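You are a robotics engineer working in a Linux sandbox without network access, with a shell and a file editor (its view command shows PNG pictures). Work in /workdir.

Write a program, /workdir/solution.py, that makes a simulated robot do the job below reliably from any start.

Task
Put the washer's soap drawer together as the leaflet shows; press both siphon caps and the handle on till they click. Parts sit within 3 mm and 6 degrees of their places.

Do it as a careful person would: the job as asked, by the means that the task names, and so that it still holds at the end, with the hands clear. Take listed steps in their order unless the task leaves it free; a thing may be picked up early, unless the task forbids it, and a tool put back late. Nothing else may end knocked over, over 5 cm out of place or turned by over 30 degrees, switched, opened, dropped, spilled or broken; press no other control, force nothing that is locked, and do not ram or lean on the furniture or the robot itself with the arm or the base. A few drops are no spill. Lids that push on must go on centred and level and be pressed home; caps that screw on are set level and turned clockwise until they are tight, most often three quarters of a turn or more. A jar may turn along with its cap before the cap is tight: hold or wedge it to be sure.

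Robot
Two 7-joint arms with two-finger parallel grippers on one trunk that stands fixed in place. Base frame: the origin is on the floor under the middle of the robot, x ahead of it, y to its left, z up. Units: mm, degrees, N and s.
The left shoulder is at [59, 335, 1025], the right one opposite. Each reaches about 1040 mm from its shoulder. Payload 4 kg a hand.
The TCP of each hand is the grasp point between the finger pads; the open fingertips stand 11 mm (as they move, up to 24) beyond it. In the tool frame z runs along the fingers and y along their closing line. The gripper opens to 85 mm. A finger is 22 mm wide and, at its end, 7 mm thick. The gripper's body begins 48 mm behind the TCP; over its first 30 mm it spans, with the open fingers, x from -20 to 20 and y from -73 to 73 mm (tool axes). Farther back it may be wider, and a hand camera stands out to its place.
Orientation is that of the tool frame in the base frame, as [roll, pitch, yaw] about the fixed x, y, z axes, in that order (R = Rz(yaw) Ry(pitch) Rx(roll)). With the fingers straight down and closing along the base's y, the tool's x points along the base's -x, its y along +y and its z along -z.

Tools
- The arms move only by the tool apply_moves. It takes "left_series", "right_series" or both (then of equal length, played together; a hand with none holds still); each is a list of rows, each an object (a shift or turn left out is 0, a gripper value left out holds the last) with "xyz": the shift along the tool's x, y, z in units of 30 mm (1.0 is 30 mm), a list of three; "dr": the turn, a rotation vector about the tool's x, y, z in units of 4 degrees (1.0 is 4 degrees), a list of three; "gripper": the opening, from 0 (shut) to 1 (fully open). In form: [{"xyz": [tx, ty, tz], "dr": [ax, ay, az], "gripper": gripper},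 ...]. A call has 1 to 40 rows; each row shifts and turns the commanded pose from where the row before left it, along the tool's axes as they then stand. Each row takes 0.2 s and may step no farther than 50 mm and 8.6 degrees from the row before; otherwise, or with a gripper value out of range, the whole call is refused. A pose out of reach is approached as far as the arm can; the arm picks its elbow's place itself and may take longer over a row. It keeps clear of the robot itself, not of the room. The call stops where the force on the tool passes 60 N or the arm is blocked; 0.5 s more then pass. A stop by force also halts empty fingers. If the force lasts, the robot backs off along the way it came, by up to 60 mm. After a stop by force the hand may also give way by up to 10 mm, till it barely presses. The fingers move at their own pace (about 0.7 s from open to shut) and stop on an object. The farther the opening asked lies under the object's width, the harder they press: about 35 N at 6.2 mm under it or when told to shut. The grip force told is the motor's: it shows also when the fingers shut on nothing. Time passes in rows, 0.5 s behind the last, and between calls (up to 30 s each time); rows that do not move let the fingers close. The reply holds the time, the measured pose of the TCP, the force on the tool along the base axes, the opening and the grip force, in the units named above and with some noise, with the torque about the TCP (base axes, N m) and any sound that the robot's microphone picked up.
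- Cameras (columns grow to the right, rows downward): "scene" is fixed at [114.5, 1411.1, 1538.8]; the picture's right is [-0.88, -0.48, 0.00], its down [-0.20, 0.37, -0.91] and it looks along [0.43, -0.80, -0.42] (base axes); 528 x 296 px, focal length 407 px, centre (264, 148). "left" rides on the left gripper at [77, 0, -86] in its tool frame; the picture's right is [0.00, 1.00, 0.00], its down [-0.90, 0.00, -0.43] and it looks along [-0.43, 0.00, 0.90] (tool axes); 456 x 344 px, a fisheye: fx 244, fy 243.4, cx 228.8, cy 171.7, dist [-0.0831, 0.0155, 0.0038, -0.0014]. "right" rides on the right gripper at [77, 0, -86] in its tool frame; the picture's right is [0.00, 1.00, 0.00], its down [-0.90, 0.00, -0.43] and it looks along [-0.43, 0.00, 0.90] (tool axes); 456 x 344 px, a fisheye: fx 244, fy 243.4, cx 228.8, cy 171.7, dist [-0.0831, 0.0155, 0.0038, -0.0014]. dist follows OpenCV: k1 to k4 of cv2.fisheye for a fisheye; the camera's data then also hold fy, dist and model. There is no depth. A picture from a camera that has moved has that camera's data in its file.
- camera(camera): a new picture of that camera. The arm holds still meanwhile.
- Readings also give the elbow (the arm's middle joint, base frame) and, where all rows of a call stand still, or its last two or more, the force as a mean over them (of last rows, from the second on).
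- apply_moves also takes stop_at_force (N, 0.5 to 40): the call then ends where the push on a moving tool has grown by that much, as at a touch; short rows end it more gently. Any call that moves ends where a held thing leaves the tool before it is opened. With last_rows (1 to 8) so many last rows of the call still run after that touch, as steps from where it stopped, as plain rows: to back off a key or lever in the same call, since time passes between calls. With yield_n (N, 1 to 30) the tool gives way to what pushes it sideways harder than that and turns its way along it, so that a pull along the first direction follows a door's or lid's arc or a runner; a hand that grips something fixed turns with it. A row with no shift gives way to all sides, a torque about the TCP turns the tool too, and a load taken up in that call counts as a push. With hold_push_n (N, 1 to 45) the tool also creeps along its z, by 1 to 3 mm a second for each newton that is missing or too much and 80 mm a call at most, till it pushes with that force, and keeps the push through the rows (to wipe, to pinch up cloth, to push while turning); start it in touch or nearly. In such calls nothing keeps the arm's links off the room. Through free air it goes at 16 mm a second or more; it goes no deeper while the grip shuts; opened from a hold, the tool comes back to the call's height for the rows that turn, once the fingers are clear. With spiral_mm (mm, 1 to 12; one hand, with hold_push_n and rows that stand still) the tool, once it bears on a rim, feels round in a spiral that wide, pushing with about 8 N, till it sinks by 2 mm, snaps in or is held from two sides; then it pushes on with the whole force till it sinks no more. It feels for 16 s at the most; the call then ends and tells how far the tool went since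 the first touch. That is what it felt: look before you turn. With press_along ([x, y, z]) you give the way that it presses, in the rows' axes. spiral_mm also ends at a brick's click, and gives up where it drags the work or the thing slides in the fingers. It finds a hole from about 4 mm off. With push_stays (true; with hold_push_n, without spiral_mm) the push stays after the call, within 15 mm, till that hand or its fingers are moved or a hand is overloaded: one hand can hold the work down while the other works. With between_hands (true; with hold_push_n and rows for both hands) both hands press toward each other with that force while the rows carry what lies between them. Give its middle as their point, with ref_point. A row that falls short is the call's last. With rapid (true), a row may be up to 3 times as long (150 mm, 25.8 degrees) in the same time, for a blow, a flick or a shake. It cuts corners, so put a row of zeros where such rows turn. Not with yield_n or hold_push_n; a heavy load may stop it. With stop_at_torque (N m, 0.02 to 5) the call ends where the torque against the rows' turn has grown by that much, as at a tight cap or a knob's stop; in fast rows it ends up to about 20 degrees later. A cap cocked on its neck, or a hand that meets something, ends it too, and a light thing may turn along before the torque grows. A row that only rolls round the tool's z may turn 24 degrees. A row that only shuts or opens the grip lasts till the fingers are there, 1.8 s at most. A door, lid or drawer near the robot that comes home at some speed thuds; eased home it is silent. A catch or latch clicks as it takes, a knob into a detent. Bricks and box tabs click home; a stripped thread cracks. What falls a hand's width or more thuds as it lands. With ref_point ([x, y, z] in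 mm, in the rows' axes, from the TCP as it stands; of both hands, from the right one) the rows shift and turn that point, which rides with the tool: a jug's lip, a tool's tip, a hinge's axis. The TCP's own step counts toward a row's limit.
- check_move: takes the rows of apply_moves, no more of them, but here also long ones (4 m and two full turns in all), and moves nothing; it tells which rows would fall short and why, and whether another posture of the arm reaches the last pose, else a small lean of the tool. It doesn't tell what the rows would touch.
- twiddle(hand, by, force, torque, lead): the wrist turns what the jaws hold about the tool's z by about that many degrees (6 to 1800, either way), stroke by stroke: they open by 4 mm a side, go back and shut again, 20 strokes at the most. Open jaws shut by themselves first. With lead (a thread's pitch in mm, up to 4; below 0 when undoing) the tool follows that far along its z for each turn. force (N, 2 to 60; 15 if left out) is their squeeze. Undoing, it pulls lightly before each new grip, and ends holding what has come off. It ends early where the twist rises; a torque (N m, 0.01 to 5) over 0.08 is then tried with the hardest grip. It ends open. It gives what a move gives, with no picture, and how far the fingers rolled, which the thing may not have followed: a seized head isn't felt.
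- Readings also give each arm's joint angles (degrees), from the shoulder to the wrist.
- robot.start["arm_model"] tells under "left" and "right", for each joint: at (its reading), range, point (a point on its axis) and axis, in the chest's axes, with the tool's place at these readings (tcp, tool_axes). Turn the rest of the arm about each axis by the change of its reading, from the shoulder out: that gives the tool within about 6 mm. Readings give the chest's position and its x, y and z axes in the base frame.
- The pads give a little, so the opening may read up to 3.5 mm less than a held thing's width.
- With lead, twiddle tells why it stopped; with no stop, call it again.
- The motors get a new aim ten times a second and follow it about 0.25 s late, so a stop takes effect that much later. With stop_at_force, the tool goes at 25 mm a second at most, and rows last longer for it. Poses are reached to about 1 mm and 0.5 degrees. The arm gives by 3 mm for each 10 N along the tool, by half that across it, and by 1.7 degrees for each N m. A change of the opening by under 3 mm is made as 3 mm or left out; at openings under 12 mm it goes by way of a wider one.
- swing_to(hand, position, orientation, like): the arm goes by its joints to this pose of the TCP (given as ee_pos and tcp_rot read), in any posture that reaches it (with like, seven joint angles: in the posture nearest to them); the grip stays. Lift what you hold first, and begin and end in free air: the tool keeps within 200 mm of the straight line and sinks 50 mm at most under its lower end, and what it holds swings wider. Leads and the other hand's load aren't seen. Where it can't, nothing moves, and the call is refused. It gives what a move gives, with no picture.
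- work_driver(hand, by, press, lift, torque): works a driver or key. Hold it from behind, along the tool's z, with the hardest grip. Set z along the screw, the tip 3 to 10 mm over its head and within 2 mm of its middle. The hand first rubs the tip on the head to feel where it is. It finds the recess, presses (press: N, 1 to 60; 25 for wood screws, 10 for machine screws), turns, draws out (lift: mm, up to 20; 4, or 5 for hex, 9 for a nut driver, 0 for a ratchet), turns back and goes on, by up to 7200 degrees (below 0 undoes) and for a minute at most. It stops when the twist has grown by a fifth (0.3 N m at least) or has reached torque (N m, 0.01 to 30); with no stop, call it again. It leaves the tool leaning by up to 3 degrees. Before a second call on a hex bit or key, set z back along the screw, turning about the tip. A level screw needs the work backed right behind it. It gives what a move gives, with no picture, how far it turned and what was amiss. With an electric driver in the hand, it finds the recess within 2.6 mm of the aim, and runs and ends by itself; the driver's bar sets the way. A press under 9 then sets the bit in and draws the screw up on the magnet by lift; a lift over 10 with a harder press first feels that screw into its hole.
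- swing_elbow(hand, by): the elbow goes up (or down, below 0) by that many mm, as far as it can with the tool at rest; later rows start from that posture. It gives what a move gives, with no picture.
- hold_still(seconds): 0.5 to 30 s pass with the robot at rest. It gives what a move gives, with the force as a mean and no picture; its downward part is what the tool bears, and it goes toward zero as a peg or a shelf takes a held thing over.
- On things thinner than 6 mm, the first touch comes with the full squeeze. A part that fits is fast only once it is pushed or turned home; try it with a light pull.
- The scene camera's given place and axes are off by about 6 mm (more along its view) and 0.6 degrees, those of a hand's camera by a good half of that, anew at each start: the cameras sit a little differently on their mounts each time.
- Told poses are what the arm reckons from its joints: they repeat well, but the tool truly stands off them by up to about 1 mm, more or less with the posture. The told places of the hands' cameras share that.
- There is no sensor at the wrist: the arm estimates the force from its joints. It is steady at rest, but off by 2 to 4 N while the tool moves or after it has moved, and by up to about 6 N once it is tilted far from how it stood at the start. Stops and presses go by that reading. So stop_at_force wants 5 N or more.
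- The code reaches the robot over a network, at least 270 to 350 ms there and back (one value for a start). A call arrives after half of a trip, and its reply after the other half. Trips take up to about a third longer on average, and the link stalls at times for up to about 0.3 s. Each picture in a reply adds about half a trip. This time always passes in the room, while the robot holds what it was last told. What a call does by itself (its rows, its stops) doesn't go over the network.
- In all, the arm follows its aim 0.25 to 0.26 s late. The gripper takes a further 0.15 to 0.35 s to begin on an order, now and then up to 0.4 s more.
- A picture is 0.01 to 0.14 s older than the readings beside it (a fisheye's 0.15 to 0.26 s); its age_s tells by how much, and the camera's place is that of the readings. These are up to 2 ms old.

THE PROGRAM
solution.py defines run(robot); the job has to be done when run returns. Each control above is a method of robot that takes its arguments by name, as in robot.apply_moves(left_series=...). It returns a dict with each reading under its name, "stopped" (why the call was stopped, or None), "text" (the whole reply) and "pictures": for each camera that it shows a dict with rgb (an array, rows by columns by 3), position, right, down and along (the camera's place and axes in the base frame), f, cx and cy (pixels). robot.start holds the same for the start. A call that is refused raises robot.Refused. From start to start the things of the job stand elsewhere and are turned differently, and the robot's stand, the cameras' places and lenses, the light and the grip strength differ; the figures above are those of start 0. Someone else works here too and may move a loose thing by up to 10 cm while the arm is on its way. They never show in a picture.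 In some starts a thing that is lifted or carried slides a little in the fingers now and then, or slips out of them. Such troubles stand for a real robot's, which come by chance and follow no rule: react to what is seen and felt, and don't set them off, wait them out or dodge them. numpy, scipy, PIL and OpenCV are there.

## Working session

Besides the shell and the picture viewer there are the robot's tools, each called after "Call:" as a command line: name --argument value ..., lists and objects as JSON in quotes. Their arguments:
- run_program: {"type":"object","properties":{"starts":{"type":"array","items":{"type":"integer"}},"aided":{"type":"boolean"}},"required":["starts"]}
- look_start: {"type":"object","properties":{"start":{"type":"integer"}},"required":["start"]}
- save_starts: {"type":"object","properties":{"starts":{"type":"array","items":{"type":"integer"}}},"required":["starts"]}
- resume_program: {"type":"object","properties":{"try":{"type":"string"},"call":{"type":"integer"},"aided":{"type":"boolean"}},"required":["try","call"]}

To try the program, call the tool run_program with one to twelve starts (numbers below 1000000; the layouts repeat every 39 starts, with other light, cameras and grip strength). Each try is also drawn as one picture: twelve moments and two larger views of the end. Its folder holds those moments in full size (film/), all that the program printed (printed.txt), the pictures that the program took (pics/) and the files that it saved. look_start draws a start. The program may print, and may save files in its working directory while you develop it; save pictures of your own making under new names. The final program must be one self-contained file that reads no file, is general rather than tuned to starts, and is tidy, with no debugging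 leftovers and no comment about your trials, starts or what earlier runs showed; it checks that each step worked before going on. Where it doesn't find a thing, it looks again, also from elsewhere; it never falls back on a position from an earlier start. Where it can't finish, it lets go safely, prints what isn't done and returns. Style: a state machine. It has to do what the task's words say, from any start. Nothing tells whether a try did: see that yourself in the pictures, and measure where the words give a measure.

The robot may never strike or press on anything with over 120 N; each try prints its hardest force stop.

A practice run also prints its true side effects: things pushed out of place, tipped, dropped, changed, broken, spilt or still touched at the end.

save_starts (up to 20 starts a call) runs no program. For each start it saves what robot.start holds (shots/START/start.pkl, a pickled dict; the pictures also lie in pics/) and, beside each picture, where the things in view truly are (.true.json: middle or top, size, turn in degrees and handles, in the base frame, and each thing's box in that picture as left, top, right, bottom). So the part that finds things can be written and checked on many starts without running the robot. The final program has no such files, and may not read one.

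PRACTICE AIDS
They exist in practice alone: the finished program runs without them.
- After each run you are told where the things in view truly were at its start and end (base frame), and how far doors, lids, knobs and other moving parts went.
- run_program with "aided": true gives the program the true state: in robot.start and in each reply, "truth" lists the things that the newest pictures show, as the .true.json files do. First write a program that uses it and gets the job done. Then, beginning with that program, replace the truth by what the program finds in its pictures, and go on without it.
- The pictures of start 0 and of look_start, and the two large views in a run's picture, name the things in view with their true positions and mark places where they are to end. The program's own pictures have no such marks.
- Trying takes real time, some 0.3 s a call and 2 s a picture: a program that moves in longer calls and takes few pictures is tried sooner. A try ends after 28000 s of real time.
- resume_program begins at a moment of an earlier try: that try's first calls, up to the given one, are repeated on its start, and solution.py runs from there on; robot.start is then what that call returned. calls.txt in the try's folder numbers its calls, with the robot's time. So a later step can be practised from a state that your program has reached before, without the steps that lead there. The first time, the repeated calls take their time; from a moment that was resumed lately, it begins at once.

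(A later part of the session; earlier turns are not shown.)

Call:
run_program --starts '[414,415,416,417,418,419,420,421,422,423,424,425]'

```text
start 414: the program ran to its end; ended at 1328 s after 524 calls; force stops 0; side effects: none; picture: runs/069_start414/film.png
truly, at the start (base frame, mm): long divider middle [428.0, 30.0, 785.0], turned -90.0 degrees; short divider middle [613.0, -160.0, 784.0], turned -90.0 degrees; gel flap middle [613.0, -240.0, 784.0], turned -90.0 degrees; sieve middle [513.0, -160.0, 784.0], turned -90.0 degrees; short divider middle [513.0, -240.0, 784.0], turned -90.0 degrees; softener cover middle [413.0, 279.0, 763.0], turned -84.0 degrees; front panel middle [578.0, 350.0, 790.0], turned 180.0 degrees; siphon cap middle [466.0, 116.0, 761.0], turned 37.0 degrees; siphon cap middle [454.0, -184.0, 761.0], turned 34.0 degrees; drawer handle middle [516.0, 226.0, 758.0], turned -83.0 degrees; soap drawer shell middle [583.0, 34.0, 778.0], turned -90.0 degrees; soap drawer job board middle [528.0, 50.0, 752.0], turned -90.0 degrees; soap drawer leaflet middle [790.0, -5.0, 873.0], turned -90.0 degrees
truly, at the end (base frame, mm): long divider middle [583.0, 29.0, 789.0], turned -90.0 degrees; short divider middle [549.0, 49.0, 788.0], turned -90.0 degrees; gel flap middle [617.0, 69.0, 788.0], turned 91.0 degrees; sieve middle [618.0, -56.0, 788.0], turned -89.0 degrees; short divider middle [549.0, -21.0, 788.0], turned -89.0 degrees; softener cover middle [549.0, 99.0, 813.0], turned -90.0 degrees; front panel middle [582.0, 158.0, 790.0], turned -180.0 degrees; siphon cap middle [549.0, 14.0, 775.0], turned -106.0 degrees; siphon cap middle [549.0, 79.0, 775.0], turned 108.0 degrees; drawer handle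 middle [582.0, 177.0, 795.0], turned -180.0 degrees
reach: the siphon cap is not where it was
back_out: the sieve does not go in
The drawer is put together.

start 415: the program ran to its end; ended at 2738 s after 973 calls; force stops 0; side effects: soapdrawer handle on the floor; picture: runs/069_start415/film.png
truly, at the start (base frame, mm): long divider middle [428.0, 30.0, 785.0], turned -90.0 degrees; short divider middle [613.0, -160.0, 784.0], turned -90.0 degrees; gel flap middle [613.0, -240.0, 784.0], turned -90.0 degrees; sieve middle [513.0, -160.0, 784.0], turned -90.0 degrees; short divider middle [513.0, -240.0, 784.0], turned -90.0 degrees; softener cover middle [412.0, 244.0, 763.0], turned 94.0 degrees; front panel middle [578.0, 350.0, 790.0], turned 180.0 degrees; siphon cap middle [468.0, 47.0, 761.0], turned 21.0 degrees; siphon cap middle [417.0, -283.0, 760.0], turned -8.0 degrees; drawer handle middle [540.0, 230.0, 761.0], turned 10.0 degrees; soap drawer shell middle [583.0, 34.0, 778.0], turned -90.0 degrees; soap drawer job board middle [528.0, 50.0, 752.0], turned -90.0 degrees; soap drawer leaflet middle [784.0, 64.0, 873.0], turned -91.0 degrees
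truly, at the end (base frame, mm): long divider middle [583.0, 30.0, 789.0], turned -90.0 degrees; short divider middle [549.0, 50.0, 788.0], turned -90.0 degrees; gel flap middle [617.0, 70.0, 788.0], turned 90.0 degrees; sieve middle [616.0, -55.0, 788.0], turned -90.0 degrees; short divider middle [549.0, -20.0, 788.0], turned -90.0 degrees; softener cover middle [549.0, 99.0, 813.0], turned -90.0 degrees; front panel middle [583.0, 157.0, 790.0], turned 180.0 degrees; siphon cap middle [549.0, 14.0, 775.0], turned -161.0 degrees; siphon cap middle [549.0, 79.0, 775.0], turned -50.0 degrees; drawer handle middle [269.0, -53.0, 8.0], turned 122.0 degrees
set_down: the siphon cap left the fingers
set_down: the handle left the fingers
take_stock: the handle is nowhere to be seen
take_stock: the handle is nowhere to be seen
take_stock: the handle is nowhere to be seen
take_stock: the handle is nowhere to be seen
take_stock: the handle is nowhere to be seen
take_stock: the handle is nowhere to be seen
take_stock: the handle is nowhere to be seen
take_stock: the handle is nowhere to be seen
take_stock: the handle is nowhere to be seen
Not done: handle

start 416: the program ran to its end; ended at 1521 s after 587 calls; force stops 0; side effects: none; picture: runs/069_start416/film.png
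truly, at the start (base frame, mm): long divider middle [378.0, 30.0, 785.0], turned -90.0 degrees; short divider middle [563.0, -160.0, 784.0], turned -90.0 degrees; gel flap middle [563.0, -240.0, 784.0], turned -90.0 degrees; sieve middle [463.0, -160.0, 784.0], turned -90.0 degrees; short divider middle [463.0, -240.0, 784.0], turned -90.0 degrees; softener cover middle [422.0, 286.0, 763.0], turned 9.0 degrees; front panel middle [528.0, 350.0, 790.0], turned 180.0 degrees; siphon cap middle [574.0, -287.0, 761.0], turned 27.0 degrees; siphon cap middle [693.0, -230.0, 751.0], turned -28.0 degrees; drawer handle middle [556.0, 265.0, 767.0], turned 56.0 degrees; soap drawer shell middle [533.0, 34.0, 778.0], turned -90.0 degrees; soap drawer job board middle [478.0, 50.0, 752.0], turned -90.0 degrees; soap drawer leaflet middle [735.0, 50.0, 873.0], turned -90.0 degrees
truly, at the end (base frame, mm): long divider middle [533.0, 29.0, 789.0], turned -90.0 degrees; short divider middle [499.0, 49.0, 788.0], turned 90.0 degrees; gel flap middle [567.0, 69.0, 788.0], turned 91.0 degrees; sieve middle [567.0, -57.0, 788.0], turned -90.0 degrees; short divider middle [499.0, -21.0, 788.0], turned 90.0 degrees; softener cover middle [499.0, 99.0, 813.0], turned -90.0 degrees; front panel middle [533.0, 158.0, 790.0], turned -180.0 degrees; siphon cap middle [499.0, 14.0, 775.0], turned 38.0 degrees; siphon cap middle [499.0, 79.0, 775.0], turned 26.0 degrees; drawer handle middle [533.0, 176.0, 795.0], turned 0.0 degrees
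take: the short divider left the fingers
aim: the short divider left the fingers
The drawer is put together.

start 417: the program ran to its end; ended at 1256 s after 495 calls; force stops 0; side effects: none; picture: runs/069_start417/film.png
truly, at the start (base frame, mm): long divider middle [428.0, -20.0, 785.0], turned -90.0 degrees; short divider middle [613.0, -210.0, 784.0], turned -90.0 degrees; gel flap middle [613.0, -290.0, 784.0], turned -90.0 degrees; sieve middle [513.0, -210.0, 784.0], turned -90.0 degrees; short divider middle [513.0, -290.0, 784.0], turned -90.0 degrees; softener cover middle [449.0, 195.0, 763.0], turned 68.0 degrees; front panel middle [578.0, 300.0, 790.0], turned 180.0 degrees; siphon cap middle [467.0, -367.0, 751.0], turned -31.0 degrees; siphon cap middle [426.0, -252.0, 761.0], turned -16.0 degrees; drawer handle middle [637.0, 210.0, 767.0], turned -117.0 degrees; soap drawer shell middle [583.0, -16.0, 778.0], turned -90.0 degrees; soap drawer job board middle [528.0, 0.0, 752.0], turned -90.0 degrees; soap drawer leaflet middle [788.0, -94.0, 873.0], turned -90.0 degrees
truly, at the end (base frame, mm): long divider middle [583.0, -22.0, 789.0], turned -90.0 degrees; short divider middle [549.0, -1.0, 788.0], turned -90.0 degrees; gel flap middle [617.0, 19.0, 788.0], turned -90.0 degrees; sieve middle [616.0, -106.0, 788.0], turned -90.0 degrees; short divider middle [549.0, -71.0, 788.0], turned -91.0 degrees; softener cover middle [549.0, 49.0, 813.0], turned -90.0 degrees; front panel middle [583.0, 108.0, 790.0], turned 180.0 degrees; siphon cap middle [549.0, -36.0, 775.0], turned 150.0 degrees; siphon cap middle [549.0, 29.0, 775.0], turned 44.0 degrees; drawer handle middle [583.0, 127.0, 795.0], turned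 180.0 degrees
The drawer is put together.

start 418: the program ran to its end; ended at 1149 s after 461 calls; force stops 0; side effects: none; picture: runs/069_start418/film.png
truly, at the start (base frame, mm): long divider middle [428.0, -20.0, 785.0], turned -90.0 degrees; short divider middle [613.0, -210.0, 784.0], turned -90.0 degrees; gel flap middle [613.0, -290.0, 784.0], turned -90.0 degrees; sieve middle [513.0, -210.0, 784.0], turned -90.0 degrees; short divider middle [513.0, -290.0, 784.0], turned -90.0 degrees; softener cover middle [433.0, 226.0, 763.0], turned -90.0 degrees; front panel middle [578.0, 300.0, 790.0], turned 180.0 degrees; siphon cap middle [512.0, -374.0, 751.0], turned -47.0 degrees; siphon cap middle [598.0, -331.0, 761.0], turned 20.0 degrees; drawer handle middle [561.0, 230.0, 761.0], turned -174.0 degrees; soap drawer shell middle [583.0, -16.0, 778.0], turned -90.0 degrees; soap drawer job board middle [528.0, 0.0, 752.0], turned -90.0 degrees; soap drawer leaflet middle [792.0, -2.0, 873.0], turned -91.0 degrees
truly, at the end (base frame, mm): long divider middle [583.0, -21.0, 789.0], turned -90.0 degrees; short divider middle [549.0, -1.0, 788.0], turned -90.0 degrees; gel flap middle [617.0, 19.0, 788.0], turned -90.0 degrees; sieve middle [617.0, -107.0, 788.0], turned -89.0 degrees; short divider middle [549.0, -71.0, 788.0], turned -90.0 degrees; softener cover middle [549.0, 49.0, 813.0], turned -90.0 degrees; front panel middle [583.0, 108.0, 790.0], turned 180.0 degrees; siphon cap middle [549.0, 29.0, 775.0], turned 12.0 degrees; siphon cap middle [549.0, -36.0, 775.0], turned -19.0 degrees; drawer handle middle [583.0, 127.0, 795.0], turned 180.0 degrees
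The drawer is put together.

start 419: the program ran to its end; ended at 1477 s after 600 calls; force stops 0; side effects: none; picture: runs/069_start419/film.png
truly, at the start (base frame, mm): long divider middle [428.0, 30.0, 785.0], turned -90.0 degrees; short divider middle [613.0, -160.0, 784.0], turned -90.0 degrees; gel flap middle [613.0, -240.0, 784.0], turned -90.0 degrees; sieve middle [513.0, -160.0, 784.0], turned -90.0 degrees; short divider middle [513.0, -240.0, 784.0], turned -90.0 degrees; softener cover middle [433.0, 276.0, 763.0], turned -90.0 degrees; front panel middle [578.0, 350.0, 790.0], turned 180.0 degrees; siphon cap middle [547.0, -209.0, 761.0], turned 127.0 degrees; siphon cap middle [398.0, -146.0, 761.0], turned -154.0 degrees; drawer handle middle [521.0, 184.0, 758.0], turned 178.0 degrees; soap drawer shell middle [583.0, 34.0, 778.0], turned -90.0 degrees; soap drawer job board middle [528.0, 50.0, 752.0], turned -90.0 degrees
truly, at the end (base frame, mm): long divider middle [583.0, 29.0, 789.0], turned -90.0 degrees; short divider middle [549.0, 49.0, 788.0], turned -90.0 degrees; gel flap middle [617.0, 70.0, 788.0], turned 90.0 degrees; sieve middle [617.0, -55.0, 788.0], turned -90.0 degrees; short divider middle [549.0, -21.0, 788.0], turned -90.0 degrees; softener cover middle [549.0, 98.0, 813.0], turned -89.0 degrees; front panel middle [583.0, 158.0, 790.0], turned -180.0 degrees; siphon cap middle [549.0, 79.0, 775.0], turned 20.0 degrees; siphon cap middle [549.0, 14.0, 775.0], turned 88.0 degrees; drawer handle middle [583.0, 177.0, 795.0], turned -180.0 degrees
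aim: the siphon cap left the fingers
take: the short divider left the fingers
back_out: the short divider does not go in
The drawer is put together.

start 420: the program ran to its end; ended at 1260 s after 533 calls; force stops 0; side effects: none; picture: runs/069_start420/film.png
truly, at the start (base frame, mm): long divider middle [528.0, -70.0, 785.0], turned -90.0 degrees; short divider middle [713.0, -260.0, 784.0], turned -90.0 degrees; gel flap middle [713.0, -340.0, 784.0], turned -90.0 degrees; sieve middle [613.0, -260.0, 784.0], turned -90.0 degrees; short divider middle [613.0, -340.0, 784.0], turned -90.0 degrees; softener cover middle [547.0, 150.0, 763.0], turned -47.0 degrees; front panel middle [678.0, 250.0, 790.0], turned 180.0 degrees; siphon cap middle [799.0, -277.0, 751.0], turned 50.0 degrees; siphon cap middle [532.0, -368.0, 761.0], turned 57.0 degrees; drawer handle middle [536.0, 300.0, 756.0], turned -57.0 degrees; soap drawer job board middle [628.0, -50.0, 752.0], turned -90.0 degrees; soap drawer shell middle [683.0, -66.0, 778.0], turned -90.0 degrees
truly, at the end (base frame, mm): long divider middle [684.0, -71.0, 789.0], turned -90.0 degrees; short divider middle [650.0, -51.0, 788.0], turned -90.0 degrees; gel flap middle [718.0, -31.0, 788.0], turned -89.0 degrees; sieve middle [718.0, -156.0, 788.0], turned -90.0 degrees; short divider middle [650.0, -121.0, 788.0], turned -90.0 degrees; softener cover middle [650.0, -1.0, 813.0], turned -90.0 degrees; front panel middle [685.0, 58.0, 790.0], turned -180.0 degrees; siphon cap middle [650.0, -86.0, 775.0], turned 115.0 degrees; siphon cap middle [650.0, -21.0, 775.0], turned 1.0 degrees; drawer handle middle [685.0, 77.0, 795.0], turned -180.0 degrees
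The drawer is put together.

start 421: the program ran to its end; ended at 1684 s after 736 calls; force stops 0; side effects: none; picture: runs/069_start421/film.png
truly, at the start (base frame, mm): long divider middle [328.0, -70.0, 785.0], turned -90.0 degrees; short divider middle [513.0, -260.0, 784.0], turned -90.0 degrees; gel flap middle [513.0, -340.0, 784.0], turned -90.0 degrees; sieve middle [413.0, -260.0, 784.0], turned -90.0 degrees; short divider middle [413.0, -340.0, 784.0], turned -90.0 degrees; softener cover middle [349.0, 232.0, 763.0], turned -89.0 degrees; front panel middle [478.0, 250.0, 790.0], turned 180.0 degrees; siphon cap middle [333.0, -419.0, 751.0], turned 5.0 degrees; siphon cap middle [466.0, -221.0, 761.0], turned -114.0 degrees; drawer handle middle [557.0, 149.0, 767.0], turned -124.0 degrees; soap drawer shell middle [483.0, -66.0, 778.0], turned -90.0 degrees; soap drawer job board middle [428.0, -50.0, 752.0], turned -90.0 degrees; soap drawer leaflet middle [688.0, -56.0, 873.0], turned -92.0 degrees
truly, at the end (base frame, mm): long divider middle [482.0, -71.0, 789.0], turned -90.0 degrees; short divider middle [448.0, -51.0, 788.0], turned 90.0 degrees; gel flap middle [517.0, -31.0, 788.0], turned -90.0 degrees; sieve middle [516.0, -156.0, 788.0], turned -90.0 degrees; short divider middle [448.0, -121.0, 788.0], turned -90.0 degrees; softener cover middle [448.0, -1.0, 813.0], turned -90.0 degrees; front panel middle [482.0, 57.0, 790.0], turned -180.0 degrees; siphon cap middle [449.0, -21.0, 775.0], turned 42.0 degrees; siphon cap middle [449.0, -86.0, 775.0], turned 98.0 degrees; drawer handle middle [482.0, 75.0, 795.0], turned 0.0 degrees
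set_down: there is no clear way for the left hand
set_down: there is no clear way for the left hand
set_down: there is no clear way for the left hand
set_down: there is no clear way for the left hand
set_down: there is no clear way for the left hand
recheck: the handle is not seen in its place
The drawer is put together.

start 422: the program ran to its end; ended at 1855 s after 771 calls; force stops 0; side effects: none; picture: runs/069_start422/film.png
truly, at the start (base frame, mm): long divider middle [378.0, -120.0, 785.0], turned -90.0 degrees; short divider middle [563.0, -310.0, 784.0], turned -90.0 degrees; gel flap middle [563.0, -390.0, 784.0], turned -90.0 degrees; sieve middle [463.0, -310.0, 784.0], turned -90.0 degrees; short divider middle [463.0, -390.0, 784.0], turned -90.0 degrees; softener cover middle [375.0, 64.0, 763.0], turned 169.0 degrees; front panel middle [528.0, 200.0, 790.0], turned 180.0 degrees; siphon cap middle [680.0, -400.0, 751.0], turned -152.0 degrees; siphon cap middle [370.0, -262.0, 761.0], turned -22.0 degrees; drawer handle middle [428.0, -90.0, 758.0], turned 86.0 degrees; soap drawer shell middle [533.0, -116.0, 778.0], turned -90.0 degrees; soap drawer leaflet middle [735.0, -100.0, 873.0], turned -90.0 degrees; soap drawer job board middle [478.0, -100.0, 752.0], turned -90.0 degrees
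truly, at the end (base frame, mm): long divider middle [533.0, -121.0, 789.0], turned -90.0 degrees; short divider middle [498.0, -101.0, 788.0], turned -90.0 degrees; gel flap middle [566.0, -81.0, 788.0], turned -89.0 degrees; sieve middle [566.0, -206.0, 788.0], turned -89.0 degrees; short divider middle [499.0, -172.0, 788.0], turned -90.0 degrees; softener cover middle [498.0, -52.0, 813.0], turned -90.0 degrees; front panel middle [531.0, 8.0, 790.0], turned -180.0 degrees; siphon cap middle [498.0, -71.0, 775.0], turned -112.0 degrees; siphon cap middle [499.0, -136.0, 775.0], turned -40.0 degrees; drawer handle middle [531.0, 27.0, 795.0], turned -180.0 degrees
aim: the short divider left the fingers
pass_on: the short divider left the fingers
aim: the handle left the fingers
The drawer is put together.

start 423: the program ran to its end; ended at 1525 s after 608 calls; force stops 0; side effects: none; picture: runs/069_start423/film.png
truly, at the start (base frame, mm): long divider middle [528.0, 80.0, 785.0], turned -90.0 degrees; short divider middle [713.0, -110.0, 784.0], turned -90.0 degrees; gel flap middle [713.0, -190.0, 784.0], turned -90.0 degrees; sieve middle [613.0, -110.0, 784.0], turned -90.0 degrees; short divider middle [613.0, -190.0, 784.0], turned -90.0 degrees; softener cover middle [541.0, 290.0, 763.0], turned -54.0 degrees; front panel middle [678.0, 400.0, 790.0], turned 180.0 degrees; siphon cap middle [572.0, -3.0, 761.0], turned 129.0 degrees; siphon cap middle [740.0, -232.0, 761.0], turned -79.0 degrees; drawer handle middle [724.0, 280.0, 761.0], turned -9.0 degrees; soap drawer job board middle [628.0, 100.0, 752.0], turned -90.0 degrees; soap drawer shell middle [683.0, 84.0, 778.0], turned -90.0 degrees
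truly, at the end (base frame, mm): long divider middle [684.0, 79.0, 789.0], turned -90.0 degrees; short divider middle [650.0, 99.0, 788.0], turned -90.0 degrees; gel flap middle [718.0, 118.0, 788.0], turned -90.0 degrees; sieve middle [718.0, -6.0, 788.0], turned -90.0 degrees; short divider middle [650.0, 29.0, 788.0], turned -91.0 degrees; softener cover middle [650.0, 148.0, 813.0], turned -90.0 degrees; front panel middle [684.0, 208.0, 790.0], turned -180.0 degrees; siphon cap middle [650.0, 129.0, 775.0], turned 49.0 degrees; siphon cap middle [650.0, 64.0, 775.0], turned -101.0 degrees; drawer handle middle [684.0, 227.0, 795.0], turned -180.0 degrees
take: the siphon cap left the fingers
take: the sieve left the fingers
back_out: the sieve does not go in
back_out: the sieve does not go in
back_out: the sieve does not go in
The drawer is put together.

start 424: the program ran to its end; ended at 1255 s after 514 calls; force stops 0; side effects: none; picture: runs/069_start424/film.png
truly, at the start (base frame, mm): long divider middle [428.0, -70.0, 785.0], turned -90.0 degrees; short divider middle [613.0, -260.0, 784.0], turned -90.0 degrees; gel flap middle [613.0, -340.0, 784.0], turned -90.0 degrees; sieve middle [513.0, -260.0, 784.0], turned -90.0 degrees; short divider middle [513.0, -340.0, 784.0], turned -90.0 degrees; softener cover middle [418.0, 271.0, 763.0], turned 78.0 degrees; front panel middle [578.0, 250.0, 790.0], turned 180.0 degrees; siphon cap middle [539.0, -418.0, 751.0], turned -61.0 degrees; siphon cap middle [553.0, -233.0, 761.0], turned 38.0 degrees; drawer handle middle [504.0, 156.0, 758.0], turned -130.0 degrees; soap drawer shell middle [583.0, -66.0, 778.0], turned -90.0 degrees; soap drawer job board middle [528.0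, -50.0, 752.0], turned -90.0 degrees; soap drawer leaflet middle [786.0, -31.0, 873.0], turned -89.0 degrees
truly, at the end (base frame, mm): long divider middle [583.0, -71.0, 789.0], turned -90.0 degrees; short divider middle [549.0, -50.0, 788.0], turned -90.0 degrees; gel flap middle [617.0, -31.0, 788.0], turned -90.0 degrees; sieve middle [617.0, -156.0, 788.0], turned -90.0 degrees; short divider middle [549.0, -121.0, 788.0], turned -91.0 degrees; softener cover middle [550.0, -1.0, 813.0], turned -90.0 degrees; front panel middle [584.0, 58.0, 790.0], turned 180.0 degrees; siphon cap middle [549.0, -86.0, 775.0], turned 2.0 degrees; siphon cap middle [550.0, -21.0, 775.0], turned 11.0 degrees; drawer handle middle [584.0, 77.0, 795.0], turned 180.0 degrees
The drawer is put together.

start 425: the program ran to its end; ended at 1324 s after 525 calls; force stops 0; side effects: none; picture: runs/069_start425/film.png
truly, at the start (base frame, mm): long divider middle [378.0, -20.0, 785.0], turned -90.0 degrees; short divider middle [563.0, -210.0, 784.0], turned -90.0 degrees; gel flap middle [563.0, -290.0, 784.0], turned -90.0 degrees; sieve middle [463.0, -210.0, 784.0], turned -90.0 degrees; short divider middle [463.0, -290.0, 784.0], turned -90.0 degrees; softener cover middle [383.0, 226.0, 763.0], turned -90.0 degrees; front panel middle [528.0, 300.0, 790.0], turned 180.0 degrees; siphon cap middle [527.0, -256.0, 761.0], turned -33.0 degrees; siphon cap middle [525.0, -178.0, 761.0], turned -149.0 degrees; drawer handle middle [478.0, 182.0, 758.0], turned 160.0 degrees; soap drawer shell middle [533.0, -16.0, 778.0], turned -90.0 degrees; soap drawer job board middle [478.0, 0.0, 752.0], turned -90.0 degrees; soap drawer leaflet middle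 [740.0, 68.0, 873.0], turned -91.0 degrees
truly, at the end (base frame, mm): long divider middle [533.0, -21.0, 789.0], turned -90.0 degrees; short divider middle [499.0, -1.0, 788.0], turned 90.0 degrees; gel flap middle [567.0, 19.0, 788.0], turned -90.0 degrees; sieve middle [567.0, -106.0, 788.0], turned -90.0 degrees; short divider middle [499.0, -71.0, 788.0], turned -90.0 degrees; softener cover middle [499.0, 48.0, 813.0], turned -90.0 degrees; front panel middle [533.0, 108.0, 790.0], turned -180.0 degrees; siphon cap middle [499.0, 29.0, 775.0], turned -161.0 degrees; siphon cap middle [499.0, -36.0, 775.0], turned -107.0 degrees; drawer handle middle [533.0, 127.0, 795.0], turned -180.0 degrees
The drawer is put together.
```

```bash
cd /workdir; cmp solution.py tmp/clean_069.py && echo same; wc -l solution.py; ls runs | tail -15; ls runs/069_start415; cat runs/069_start415/printed.txt
```

```text
same
2402 solution.py
068_start567
068_start568
068_start569
069_start414
069_start415
069_start416
069_start417
069_start418
069_start419
069_start420
069_start421
069_start422
069_start423
069_start424
069_start425
calls.txt
film
film.png
pics
printed.txt
solution.py
set_down: the siphon cap left the fingers
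set_down: the handle left the fingers
take_stock: the handle is nowhere to be seen
take_stock: the handle is nowhere to be seen
take_stock: the handle is nowhere to be seen
take_stock: the handle is nowhere to be seen
take_stock: the handle is nowhere to be seen
take_stock: the handle is nowhere to be seen
take_stock: the handle is nowhere to be seen
take_stock: the handle is nowhere to be seen
take_stock: the handle is nowhere to be seen
Not done: handle
```

View /workdir/runs/069_start415/film.png

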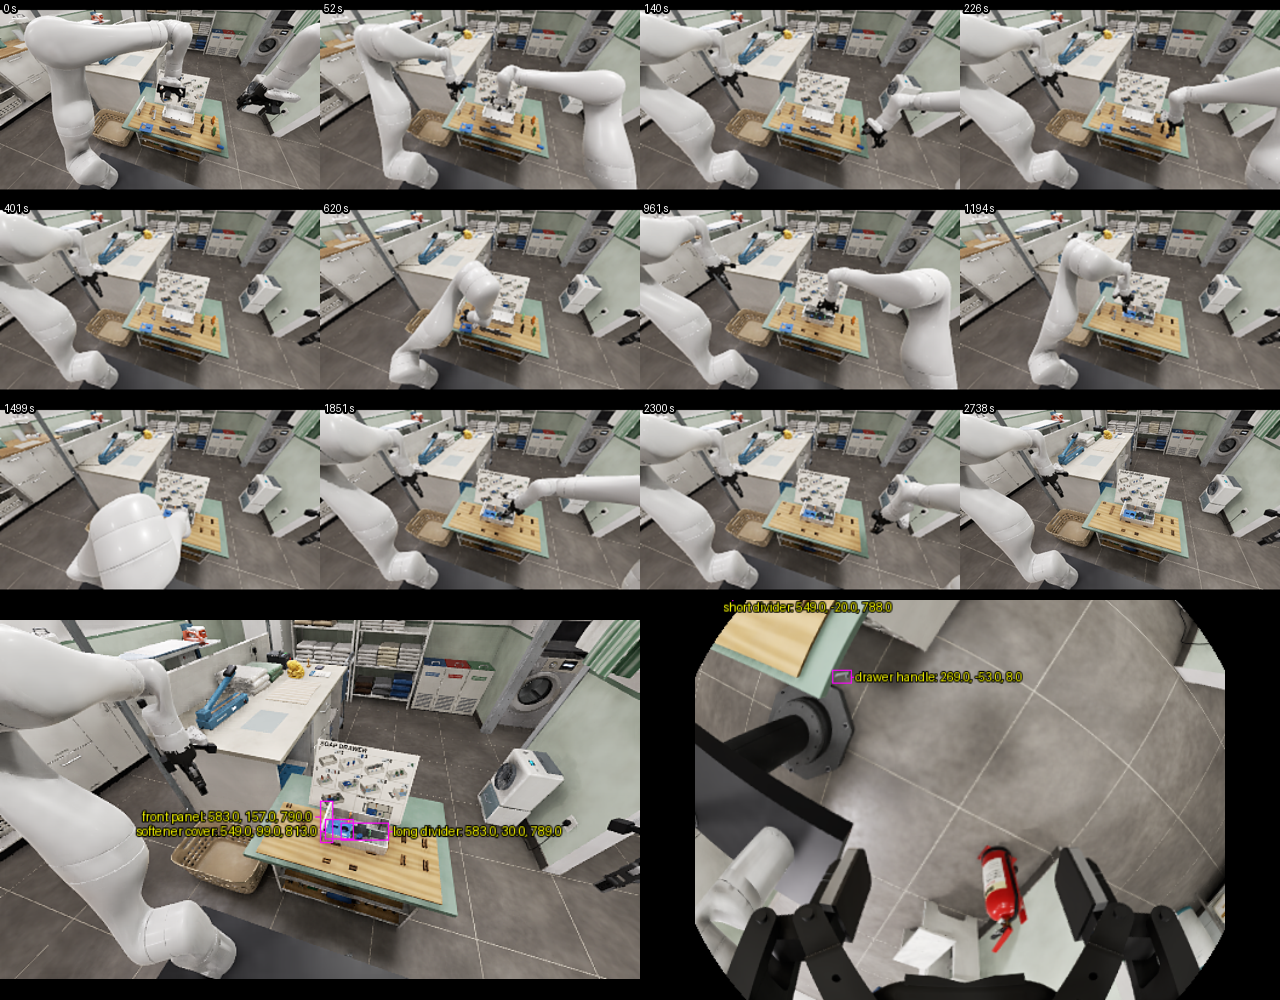

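```bash
cd /workdir; wc -l runs/069_start415/calls.txt; head -5 runs/069_start415/calls.txt | cut -c1-400; grep -n -i "leav\|left the\|thud" runs/069_start415/calls.txt | cut -c1-300; ls runs/069_start415/pics | wc -l
```

```text
973 runs/069_start415/calls.txt
1 0.2 s camera
2 0.8 s camera
3 5.5 s swing_elbow
4 5.9 s check_move
5 10.5 s apply_moves
452
```

```bash
cd /workdir; cat src/80_job*
```

```text
# ------------------------------------------------------------------ the job

CLOSE_LOOK, ROUND_ABOUT = 175.0, (180, 70, -70)
MOST_SETBACKS, MOST_MOVES, MOST_PRESSES = 10, 14, 2


class Job:
    """The state machine: each state is a method that returns the next one."""

    def __init__(self, robot):
        self.bench = Bench(robot)
        self.part = self.plan = self.arm = None
        self.views, self.surveyed = [], False
        self.moves = self.misses = self.fumbles = self.presses = 0

    def run(self):
        state = self.find_board
        while state:
            try:
                state = state()
            except (Trouble, self.bench.robot.Refused) as trouble:
                print(f"{state.__name__}: {trouble}")
                self.bench.unrest += 1
                state = self.recover if self.bench.unrest < MOST_SETBACKS + 6 else None
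        missing = [part.name + (" (in its place, but not heard to click)" if part.fitted else "")
                   for part in self.bench.parts if not part.fitted or part.clicks and not part.clicked]
        print("Not done: " + ", ".join(missing) if missing else "The drawer is put together.")

    @property
    def due(self):
        """The part that comes next in the leaflet."""
        return next((part for part in self.bench.parts if not part.fitted), None)

    @property
    def worn_out(self):
        return self.bench.unrest >= MOST_SETBACKS or self.moves > MOST_MOVES

    # ---- finding the kit

    def find_board(self):
        bench = self.bench
        for arm in bench.arms if bench.unrest else ():
            arm.move([shift(0, 30 * arm.side, 20) @ arm.aim @ turn(Z, 15)])
        self.views += [bench.look(arm) for arm in bench.arms]
        board = find_board(self.views)
        if board is None:
            raise Trouble("the board is not in sight")
        bench.lay_out(board)
        bench.shell.pose, bench.leaflet.pose = board @ SHELL_STANDS, board @ shift(y=-40) @ LEAFLET_STANDS
        return self.survey

    def survey(self):
        bench, views = self.bench, self.bench.tour()
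        bench.find_kit(self.views + views)
        bench.find_leaflet(views)
        self.views, self.surveyed = views, True
        for part in bench.parts:
            part.pose = None if part.rack is None else bench.board.pose @ part.rack
        return self.take_stock

    def search(self):
        self.views = self.bench.tour()
        self.bench.follow_shell(self.views)
        return self.take_stock

    def take_stock(self):
        """Finds the loose parts; the big ones, and those whose place is known, go first."""
        loose = [part for part in self.bench.parts if not part.fitted]
        for part in sorted(loose, key=lambda part: (isinstance(part, Handle) or part.pose is None, -len(part.shape.hull))):
            Search(self.bench, part, self.views).spot()
        if self.due.pose is None:
            raise Trouble(f"the {self.due.name} is nowhere to be seen")
        return self.choose_part

    # ---- taking a part

    def choose_part(self):
        """The part that is due, or one that lies in its way."""
        if self.worn_out or self.due is None:
            return self.finish
        if self.due.pose is None:
            return self.search
        self.part = self.bench.blocker(self.due) or self.due
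        self.moves += 1
        return self.find

    def find(self):
        bench, part = self.bench, self.part
        self.views = [bench.look_at(part.marks(), wishes, CLOSE_LOOK, subject=part) for wishes in part.sides()]
        for other in bench.loose(part) if bench.unrest else ():
            if np.linalg.norm(other.middle - part.middle) < 90:
                Search(bench, other, self.views).confirm()
        return self.size_up if Search(bench, part, self.views).confirm() else self.look_round

    def look_round(self):
        """Looks from three more sides round the spot where the part should have been."""
        bench, part, spot = self.bench, self.part, self.part.middle
        points = spot + np.array(list(itertools.product((-35, 0, 35), (-35, 0, 35), (0,))))
        self.views += [bench.look_at(points, [heading(azimuth, 60)], 205, subject=part) for azimuth in ROUND_ABOUT]
        found = Search(bench, part, self.views).spot()
        return self.size_up if found and np.linalg.norm(part.middle - spot) < 50 else self.choose_part

    def size_up(self):
        """Decides what the part needs; one that has clicked on is not pulled at."""
        bench, part = self.bench, self.part
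        if part is not self.due and part is not bench.blocker(self.due):
            return self.choose_part
        if isinstance(part, Cap) and not part.orient(self.views, bench.things(part)):
            ends = [part.pose[:3, 2] * side + 0.8 * Z for side in (-1, 1)]
            self.views += [bench.look_at(part.marks(), [end], CLOSE_LOOK, subject=part) for end in ends if end[2] > 0]
            if not part.orient(self.views, bench.things(part)) and part.down[2] < -0.8:
                raise Trouble("it is not plain which end of the cap is open")
        if part.miss()[0] < 30:
            bench.follow_shell(self.views)
            if part.clicked and not part.engaged():
                return self.search
        if part.engaged() and not (part.clicked and part.in_place()):
            return self.press_home
        return self.done if part.in_place() else self.choose_grip

    def choose_grip(self):
        planner = Planner(self.bench, self.part)
        self.plan = planner.best() if self.part is self.due else next(planner.shifts(), None)
        if self.plan is None or self.misses > 1:
            self.plan, self.misses = planner.shove() or self.plan, 0
        if self.plan is None:
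            raise Trouble(f"there is no way to take the {self.part.name}")
        self.fumbles = 0
        return self.reach if self.plan.grip.width else self.shove

    def shove(self):
        """Pushes a part that the fingers cannot get round out into the open."""
        part, arm = self.part, self.plan.arm
        self.come_behind(self.plan)
        way = unit(self.plan.place[:3, 3] - part.pose[:3, 3])
        arm.follow([pose(PUSHING_GAP * way) @ self.plan.place @ self.plan.grip.hold], step=4, stop_at_force=12)
        part.pose = pose(-PUSHING_GAP * way) @ arm.tool @ inverse(self.plan.grip.hold)
        arm.follow([pose(-PUSHING_GAP * way) @ arm.tool], step=4)
        self.bench.let_go(arm, 0, above(arm.aim, APPROACH))
        return self.choose_part

    def come_behind(self, plan):
        """Brings the shut fingers down behind the part."""
        arm, ready = plan.arm, self.part.pose @ plan.grip.hold
        arm.set_fingers(0)
        self.bench.travel(arm, above(ready, APPROACH))
        arm.trim(above(ready, APPROACH - 15))
        arm.way_back = above(ready, APPROACH)
        if arm.follow([ready], step=5, stop_at_force=10) and apart(arm.tool, ready)[0] > 3:
            raise Trouble(f"the fingers met something on the way to the {self.part.name}")

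    def reach(self):
        """Brings the open fingers over the part and makes sure that it is still there."""
        bench, part, arm, grip = self.bench, self.part, self.plan.arm, self.plan.grip
        arm.open_round(grip.width, self.plan.gap)
        bench.travel(arm, above(part.pose @ grip.hold, APPROACH))
        arm.raise_elbow()
        view, before = bench.look(arm), part.pose
        if not Search(bench, part, [view]).bears_out():
            raise Trouble(f"the {part.name} is not where it was")
        Search(bench, part, self.views + [view]).refine(before)
        return self.take

    def take(self):
        bench, part, arm, grip = self.bench, self.part, self.plan.arm, self.plan.grip
        grasp = part.pose @ grip.hold
        arm.trim(above(grasp, APPROACH - 15))
        self.misses += 1
        self.close_on(grasp, above(grasp, APPROACH))
        self.misses = 0
        others = bench.obstacles(part)
        height = next((height for height in (25, 45, 70) if bench.room(arm, above(grasp, height), others) > 4), 90)
        if arm.follow([above(grasp, height)], step=5, stop_at_force=min(11 + 2 * bench.unrest, 20)):
            arm.follow([grasp], step=3, stop_at_force=10)
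            bench.let_go(arm, 2, above(grasp, APPROACH))
            raise Trouble(f"the {part.name} does not come free")
        return self.carry_on

    def close_on(self, grasp, way_back):
        part, plan, arm = self.part, self.plan, self.plan.arm
        arm.way_back = way_back
        if arm.follow([grasp], step=5, stop_at_force=10):
            raise Trouble(f"the fingers met something on the way to the {part.name}")
        arm.grasp(part, plan.grip)
        twin = inverse(part.place) @ plan.place if plan.final else np.eye(4)
        arm.load, arm.hold, arm.way_back, self.arm = part, twin @ plan.grip.hold, None, arm

    def carry_on(self):
        return self.aim if self.plan.final else self.pass_on if self.plan.onward else self.set_down

    def set_down(self):
        bench, arm = self.bench, self.arm
        down = self.plan.place @ arm.hold
        bench.travel(arm, shift(z=25) @ down)
        arm.trim(shift(z=12) @ down)
        arm.follow([shift(z=-0.5) @ down], step=2, stop_at_force=7)
        bench.let_go(arm, FINGER_GAP, above(arm.aim, APPROACH))
        return self.choose_part

    def pass_on(self):
        """Holds the part out to the other hand, which takes it as it is needed."""
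        bench, part, giver, onward = self.bench, self.part, self.arm, self.plan.onward
        taker, hold, plan = onward.arm, onward.grip.hold, self.plan
        bench.travel(giver, plan.place @ giver.hold)
        taker.open_round(onward.grip.width, onward.gap)
        bench.travel(taker, part.pose @ hold @ shift(z=-STAND_OFF))
        shell = bench.shell.pose
        bench.gauge_load(giver, [bench.look(arm) for arm in bench.arms])
        bench.put_shell(shell, bench.shell.pose)  # these pictures show it badly
        way_back = part.pose @ hold @ shift(z=-STAND_OFF)
        taker.trim(part.pose @ hold @ shift(z=-30))
        self.plan = onward
        try:
            self.close_on(part.pose @ hold, way_back)
        except Trouble:
            self.plan = plan
            raise
        bench.let_go(giver, FINGER_GAP, giver.aim @ shift(z=-STAND_OFF))
        return self.aim

    # ---- putting it in

    def aim(self):
        """Holds the part just before its place and measures how it sits in the fingers."""
        bench, part, arm = self.bench, self.part, self.arm
        bench.travel(arm, part.place @ shift(z=6) @ part.entry_path()[0] @ arm.hold)
        marks = np.vstack([part.marks(25), carry(part.place @ part.entry_path()[-1] @ inverse(part.pose), part.marks(8))])
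        views = [bench.look_at(marks, wishes, CLOSE_LOOK, subject=part) for wishes in part.sides_for_aiming()]
        views.append(bench.look(arm))
        bench.follow_shell(views)
        bench.gauge_load(arm, views)
        return self.fit

    def height(self):
        """How far the held part still has to go."""
        return offset(self.part.place, self.part.pose)[2]

    def fit(self):
        part, arm, steps = self.part, self.arm, self.part.entry_path()
        path, clicks = [part.place @ step @ part.guided(arm.hold) for step in steps + [shift(z=-0.5)]], arm.clicks
        arm.trim(path[0])
        stopped = arm.follow(path[1:-1], step=1.5, turn_step=1.5, stop_at_force=12)
        if not stopped and self.height() < steps[-1][2, 3] + 2.5:
            arm.follow(path[-1:], step=3, stop_at_force=14)
        if isinstance(part, Divider) and abs(self.height() - steps[-1][2, 3]) < 2.5:
            return self.feel_for_slot
        if isinstance(part, Cap) and self.height() > steps[-1][2, 3] + 1:
            arm.push(-Z, 12, self.height() - steps[-1][2, 3] + 2)
        if part.clicks and self.height() > steps[-1][2, 3] + 1:
            arm.feel_round(-part.place[:3, 2])
        part.clicked = part.clicks and arm.clicks > clicks
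        if not part.clicked and self.height() > (steps[-1][2, 3] + 1 if part.clicks else 2.8):
            return self.back_out
        return self.press if part.clicks and not part.clicked else self.release

    def feel_for_slot(self):
        """A divider that has come down on top of the ribs is tried a little to either side."""
        part, arm, top = self.part, self.arm, self.height()
        for aside in (0.9, -0.9, 1.8, -1.8):
            over, home = (part.place @ shift(0, aside, height) @ arm.hold for height in (top + 2.5, -0.5))
            arm.follow([shift(z=2.5) @ arm.tool, over], step=2)
            arm.follow([home], step=3, stop_at_force=12)
            if self.height() < top - 3:
                break
        return self.back_out if self.height() > 2.8 else self.release

    def press(self):
        """A part that has not clicked is only let go if it will stay where it is."""
        part, spare = self.part, 3.5 + max(self.bench.shell_shift[1], 0)
        part.clicked = self.arm.push(-part.place[:3, 2], part.hardest_push, self.height() + spare)
        return self.release if part.clicked or part.down[2] < -0.9 else self.back_out

    def back_out(self):
        part, arm = self.part, self.arm
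        arm.follow([pose(part.place[:3, 2] * (part.entry_path()[0][2, 3] - self.height())) @ arm.tool], step=4)
        raise Trouble(f"the {part.name} does not go in")

    def release(self):
        """Lets go; a part that went in past its place has pushed the shell along."""
        bench, part, arm, clicks = self.bench, self.part, self.arm, self.arm.clicks
        bench.put_shell(pose(min(self.height() + 1, 0) * part.place[:3, 2] * (1, 1, 0)) @ bench.shell.pose, bench.shell.pose, part)
        room = finger_room(bench, part, part.place, self.plan.grip._replace(hold=arm.hold), 0)
        bench.let_go(arm, np.clip(room - 1, part.least_gap, FINGER_GAP), pose(5 * part.place[:3, 2]) @ above(arm.aim, APPROACH))
        part.clicked = part.clicked and arm.clicks >= clicks
        return self.check

    def press_home(self):
        """Pushes a part that has not clicked with the shut fingers."""
        bench, part = self.bench, self.part
        plan = Planner(bench, part).prod()
        if plan is None:
            raise Trouble(f"there is no way to push the {part.name}")
        self.come_behind(plan)
        ready = plan.arm.aim
        part.clicked |= plan.arm.push(-part.place[:3, 2], part.hardest_push, 20)
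        self.presses += 1
        plan.arm.follow([ready], step=5)
        bench.let_go(plan.arm, 0, plan.arm.way_back)
        return self.check

    def check(self):
        self.views = [self.bench.look(arm) for arm in self.bench.arms]
        return self.done if self.bench.shows_in_place(self.part, self.views) else self.recheck

    def recheck(self):
        """Looks at the part's place from three more sides before the part counts as astray."""
        bench, part = self.bench, self.part
        part.pose = part.place
        self.views += [bench.look_at(part.marks(), [heading(azimuth, 50)], CLOSE_LOOK, subject=part) for azimuth in ROUND_ABOUT]
        if not bench.shows_in_place(part, self.views):
            raise Trouble(f"the {part.name} is not seen in its place")
        return self.done

    def done(self):
        """A part that is in its place is done with, unless it has yet to click."""
        if self.part.clicks and not self.part.clicked and self.presses < MOST_PRESSES:
            return self.press_home
        self.part.fitted = True
        self.bench.unrest = self.moves = self.presses = 0
        return self.choose_part

    # ---- setbacks and the end

    def recover(self):
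        """Frees the hands; a part that is still held is tried again a few times before it is laid aside."""
        bench, self.arm = self.bench, None
        if not self.surveyed:
            return None if self.worn_out else self.find_board if bench.board.pose is None else self.survey
        for arm in bench.arms:
            if arm.load and arm.holding():
                self.arm = arm
            else:
                if arm.load:
                    arm.load.pose = bench.ground(arm.load).settle(arm.load.shape, [arm.load.pose])[0]
                bench.let_go(arm, 2, arm.way_back)
        if self.arm is None:
            return self.choose_part
        self.fumbles += 1
        if bench.unrest > MOST_SETBACKS + 2:
            return self.lower
        return self.lay_aside if self.worn_out or self.fumbles > 4 else self.carry_on

    def lay_aside(self):
        part, arm = self.part, self.arm
        places = [pose(spot - part.middle) @ part.pose for spot, _ in Planner(self.bench, part).free_spots()] + [part.pose]
        places = self.bench.ground(part).settle(part.shape, places)
        costs = ease(arm, places[:-1] @ arm.hold, steepest=100)
        self.plan = self.plan._replace(place=places[np.argmin(np.r_[costs, 1e6])], final=False, onward=None)
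        return self.set_down

    def lower(self):
        """The last resort for a part that can be carried nowhere: straight down till it rests."""
        bench, part, arm = self.bench, self.part, self.arm
        rest = bench.ground(part).settle(part.shape, [part.pose])[0]
        arm.follow([shift(z=-0.5) @ rest @ arm.hold], step=5, stop_at_force=7)
        bench.let_go(arm, FINGER_GAP, above(arm.aim, APPROACH))
        return self.finish

    def finish(self):
        for arm in self.bench.arms:
            self.bench.park(arm)


def run(robot):
    Job(robot).run()
```

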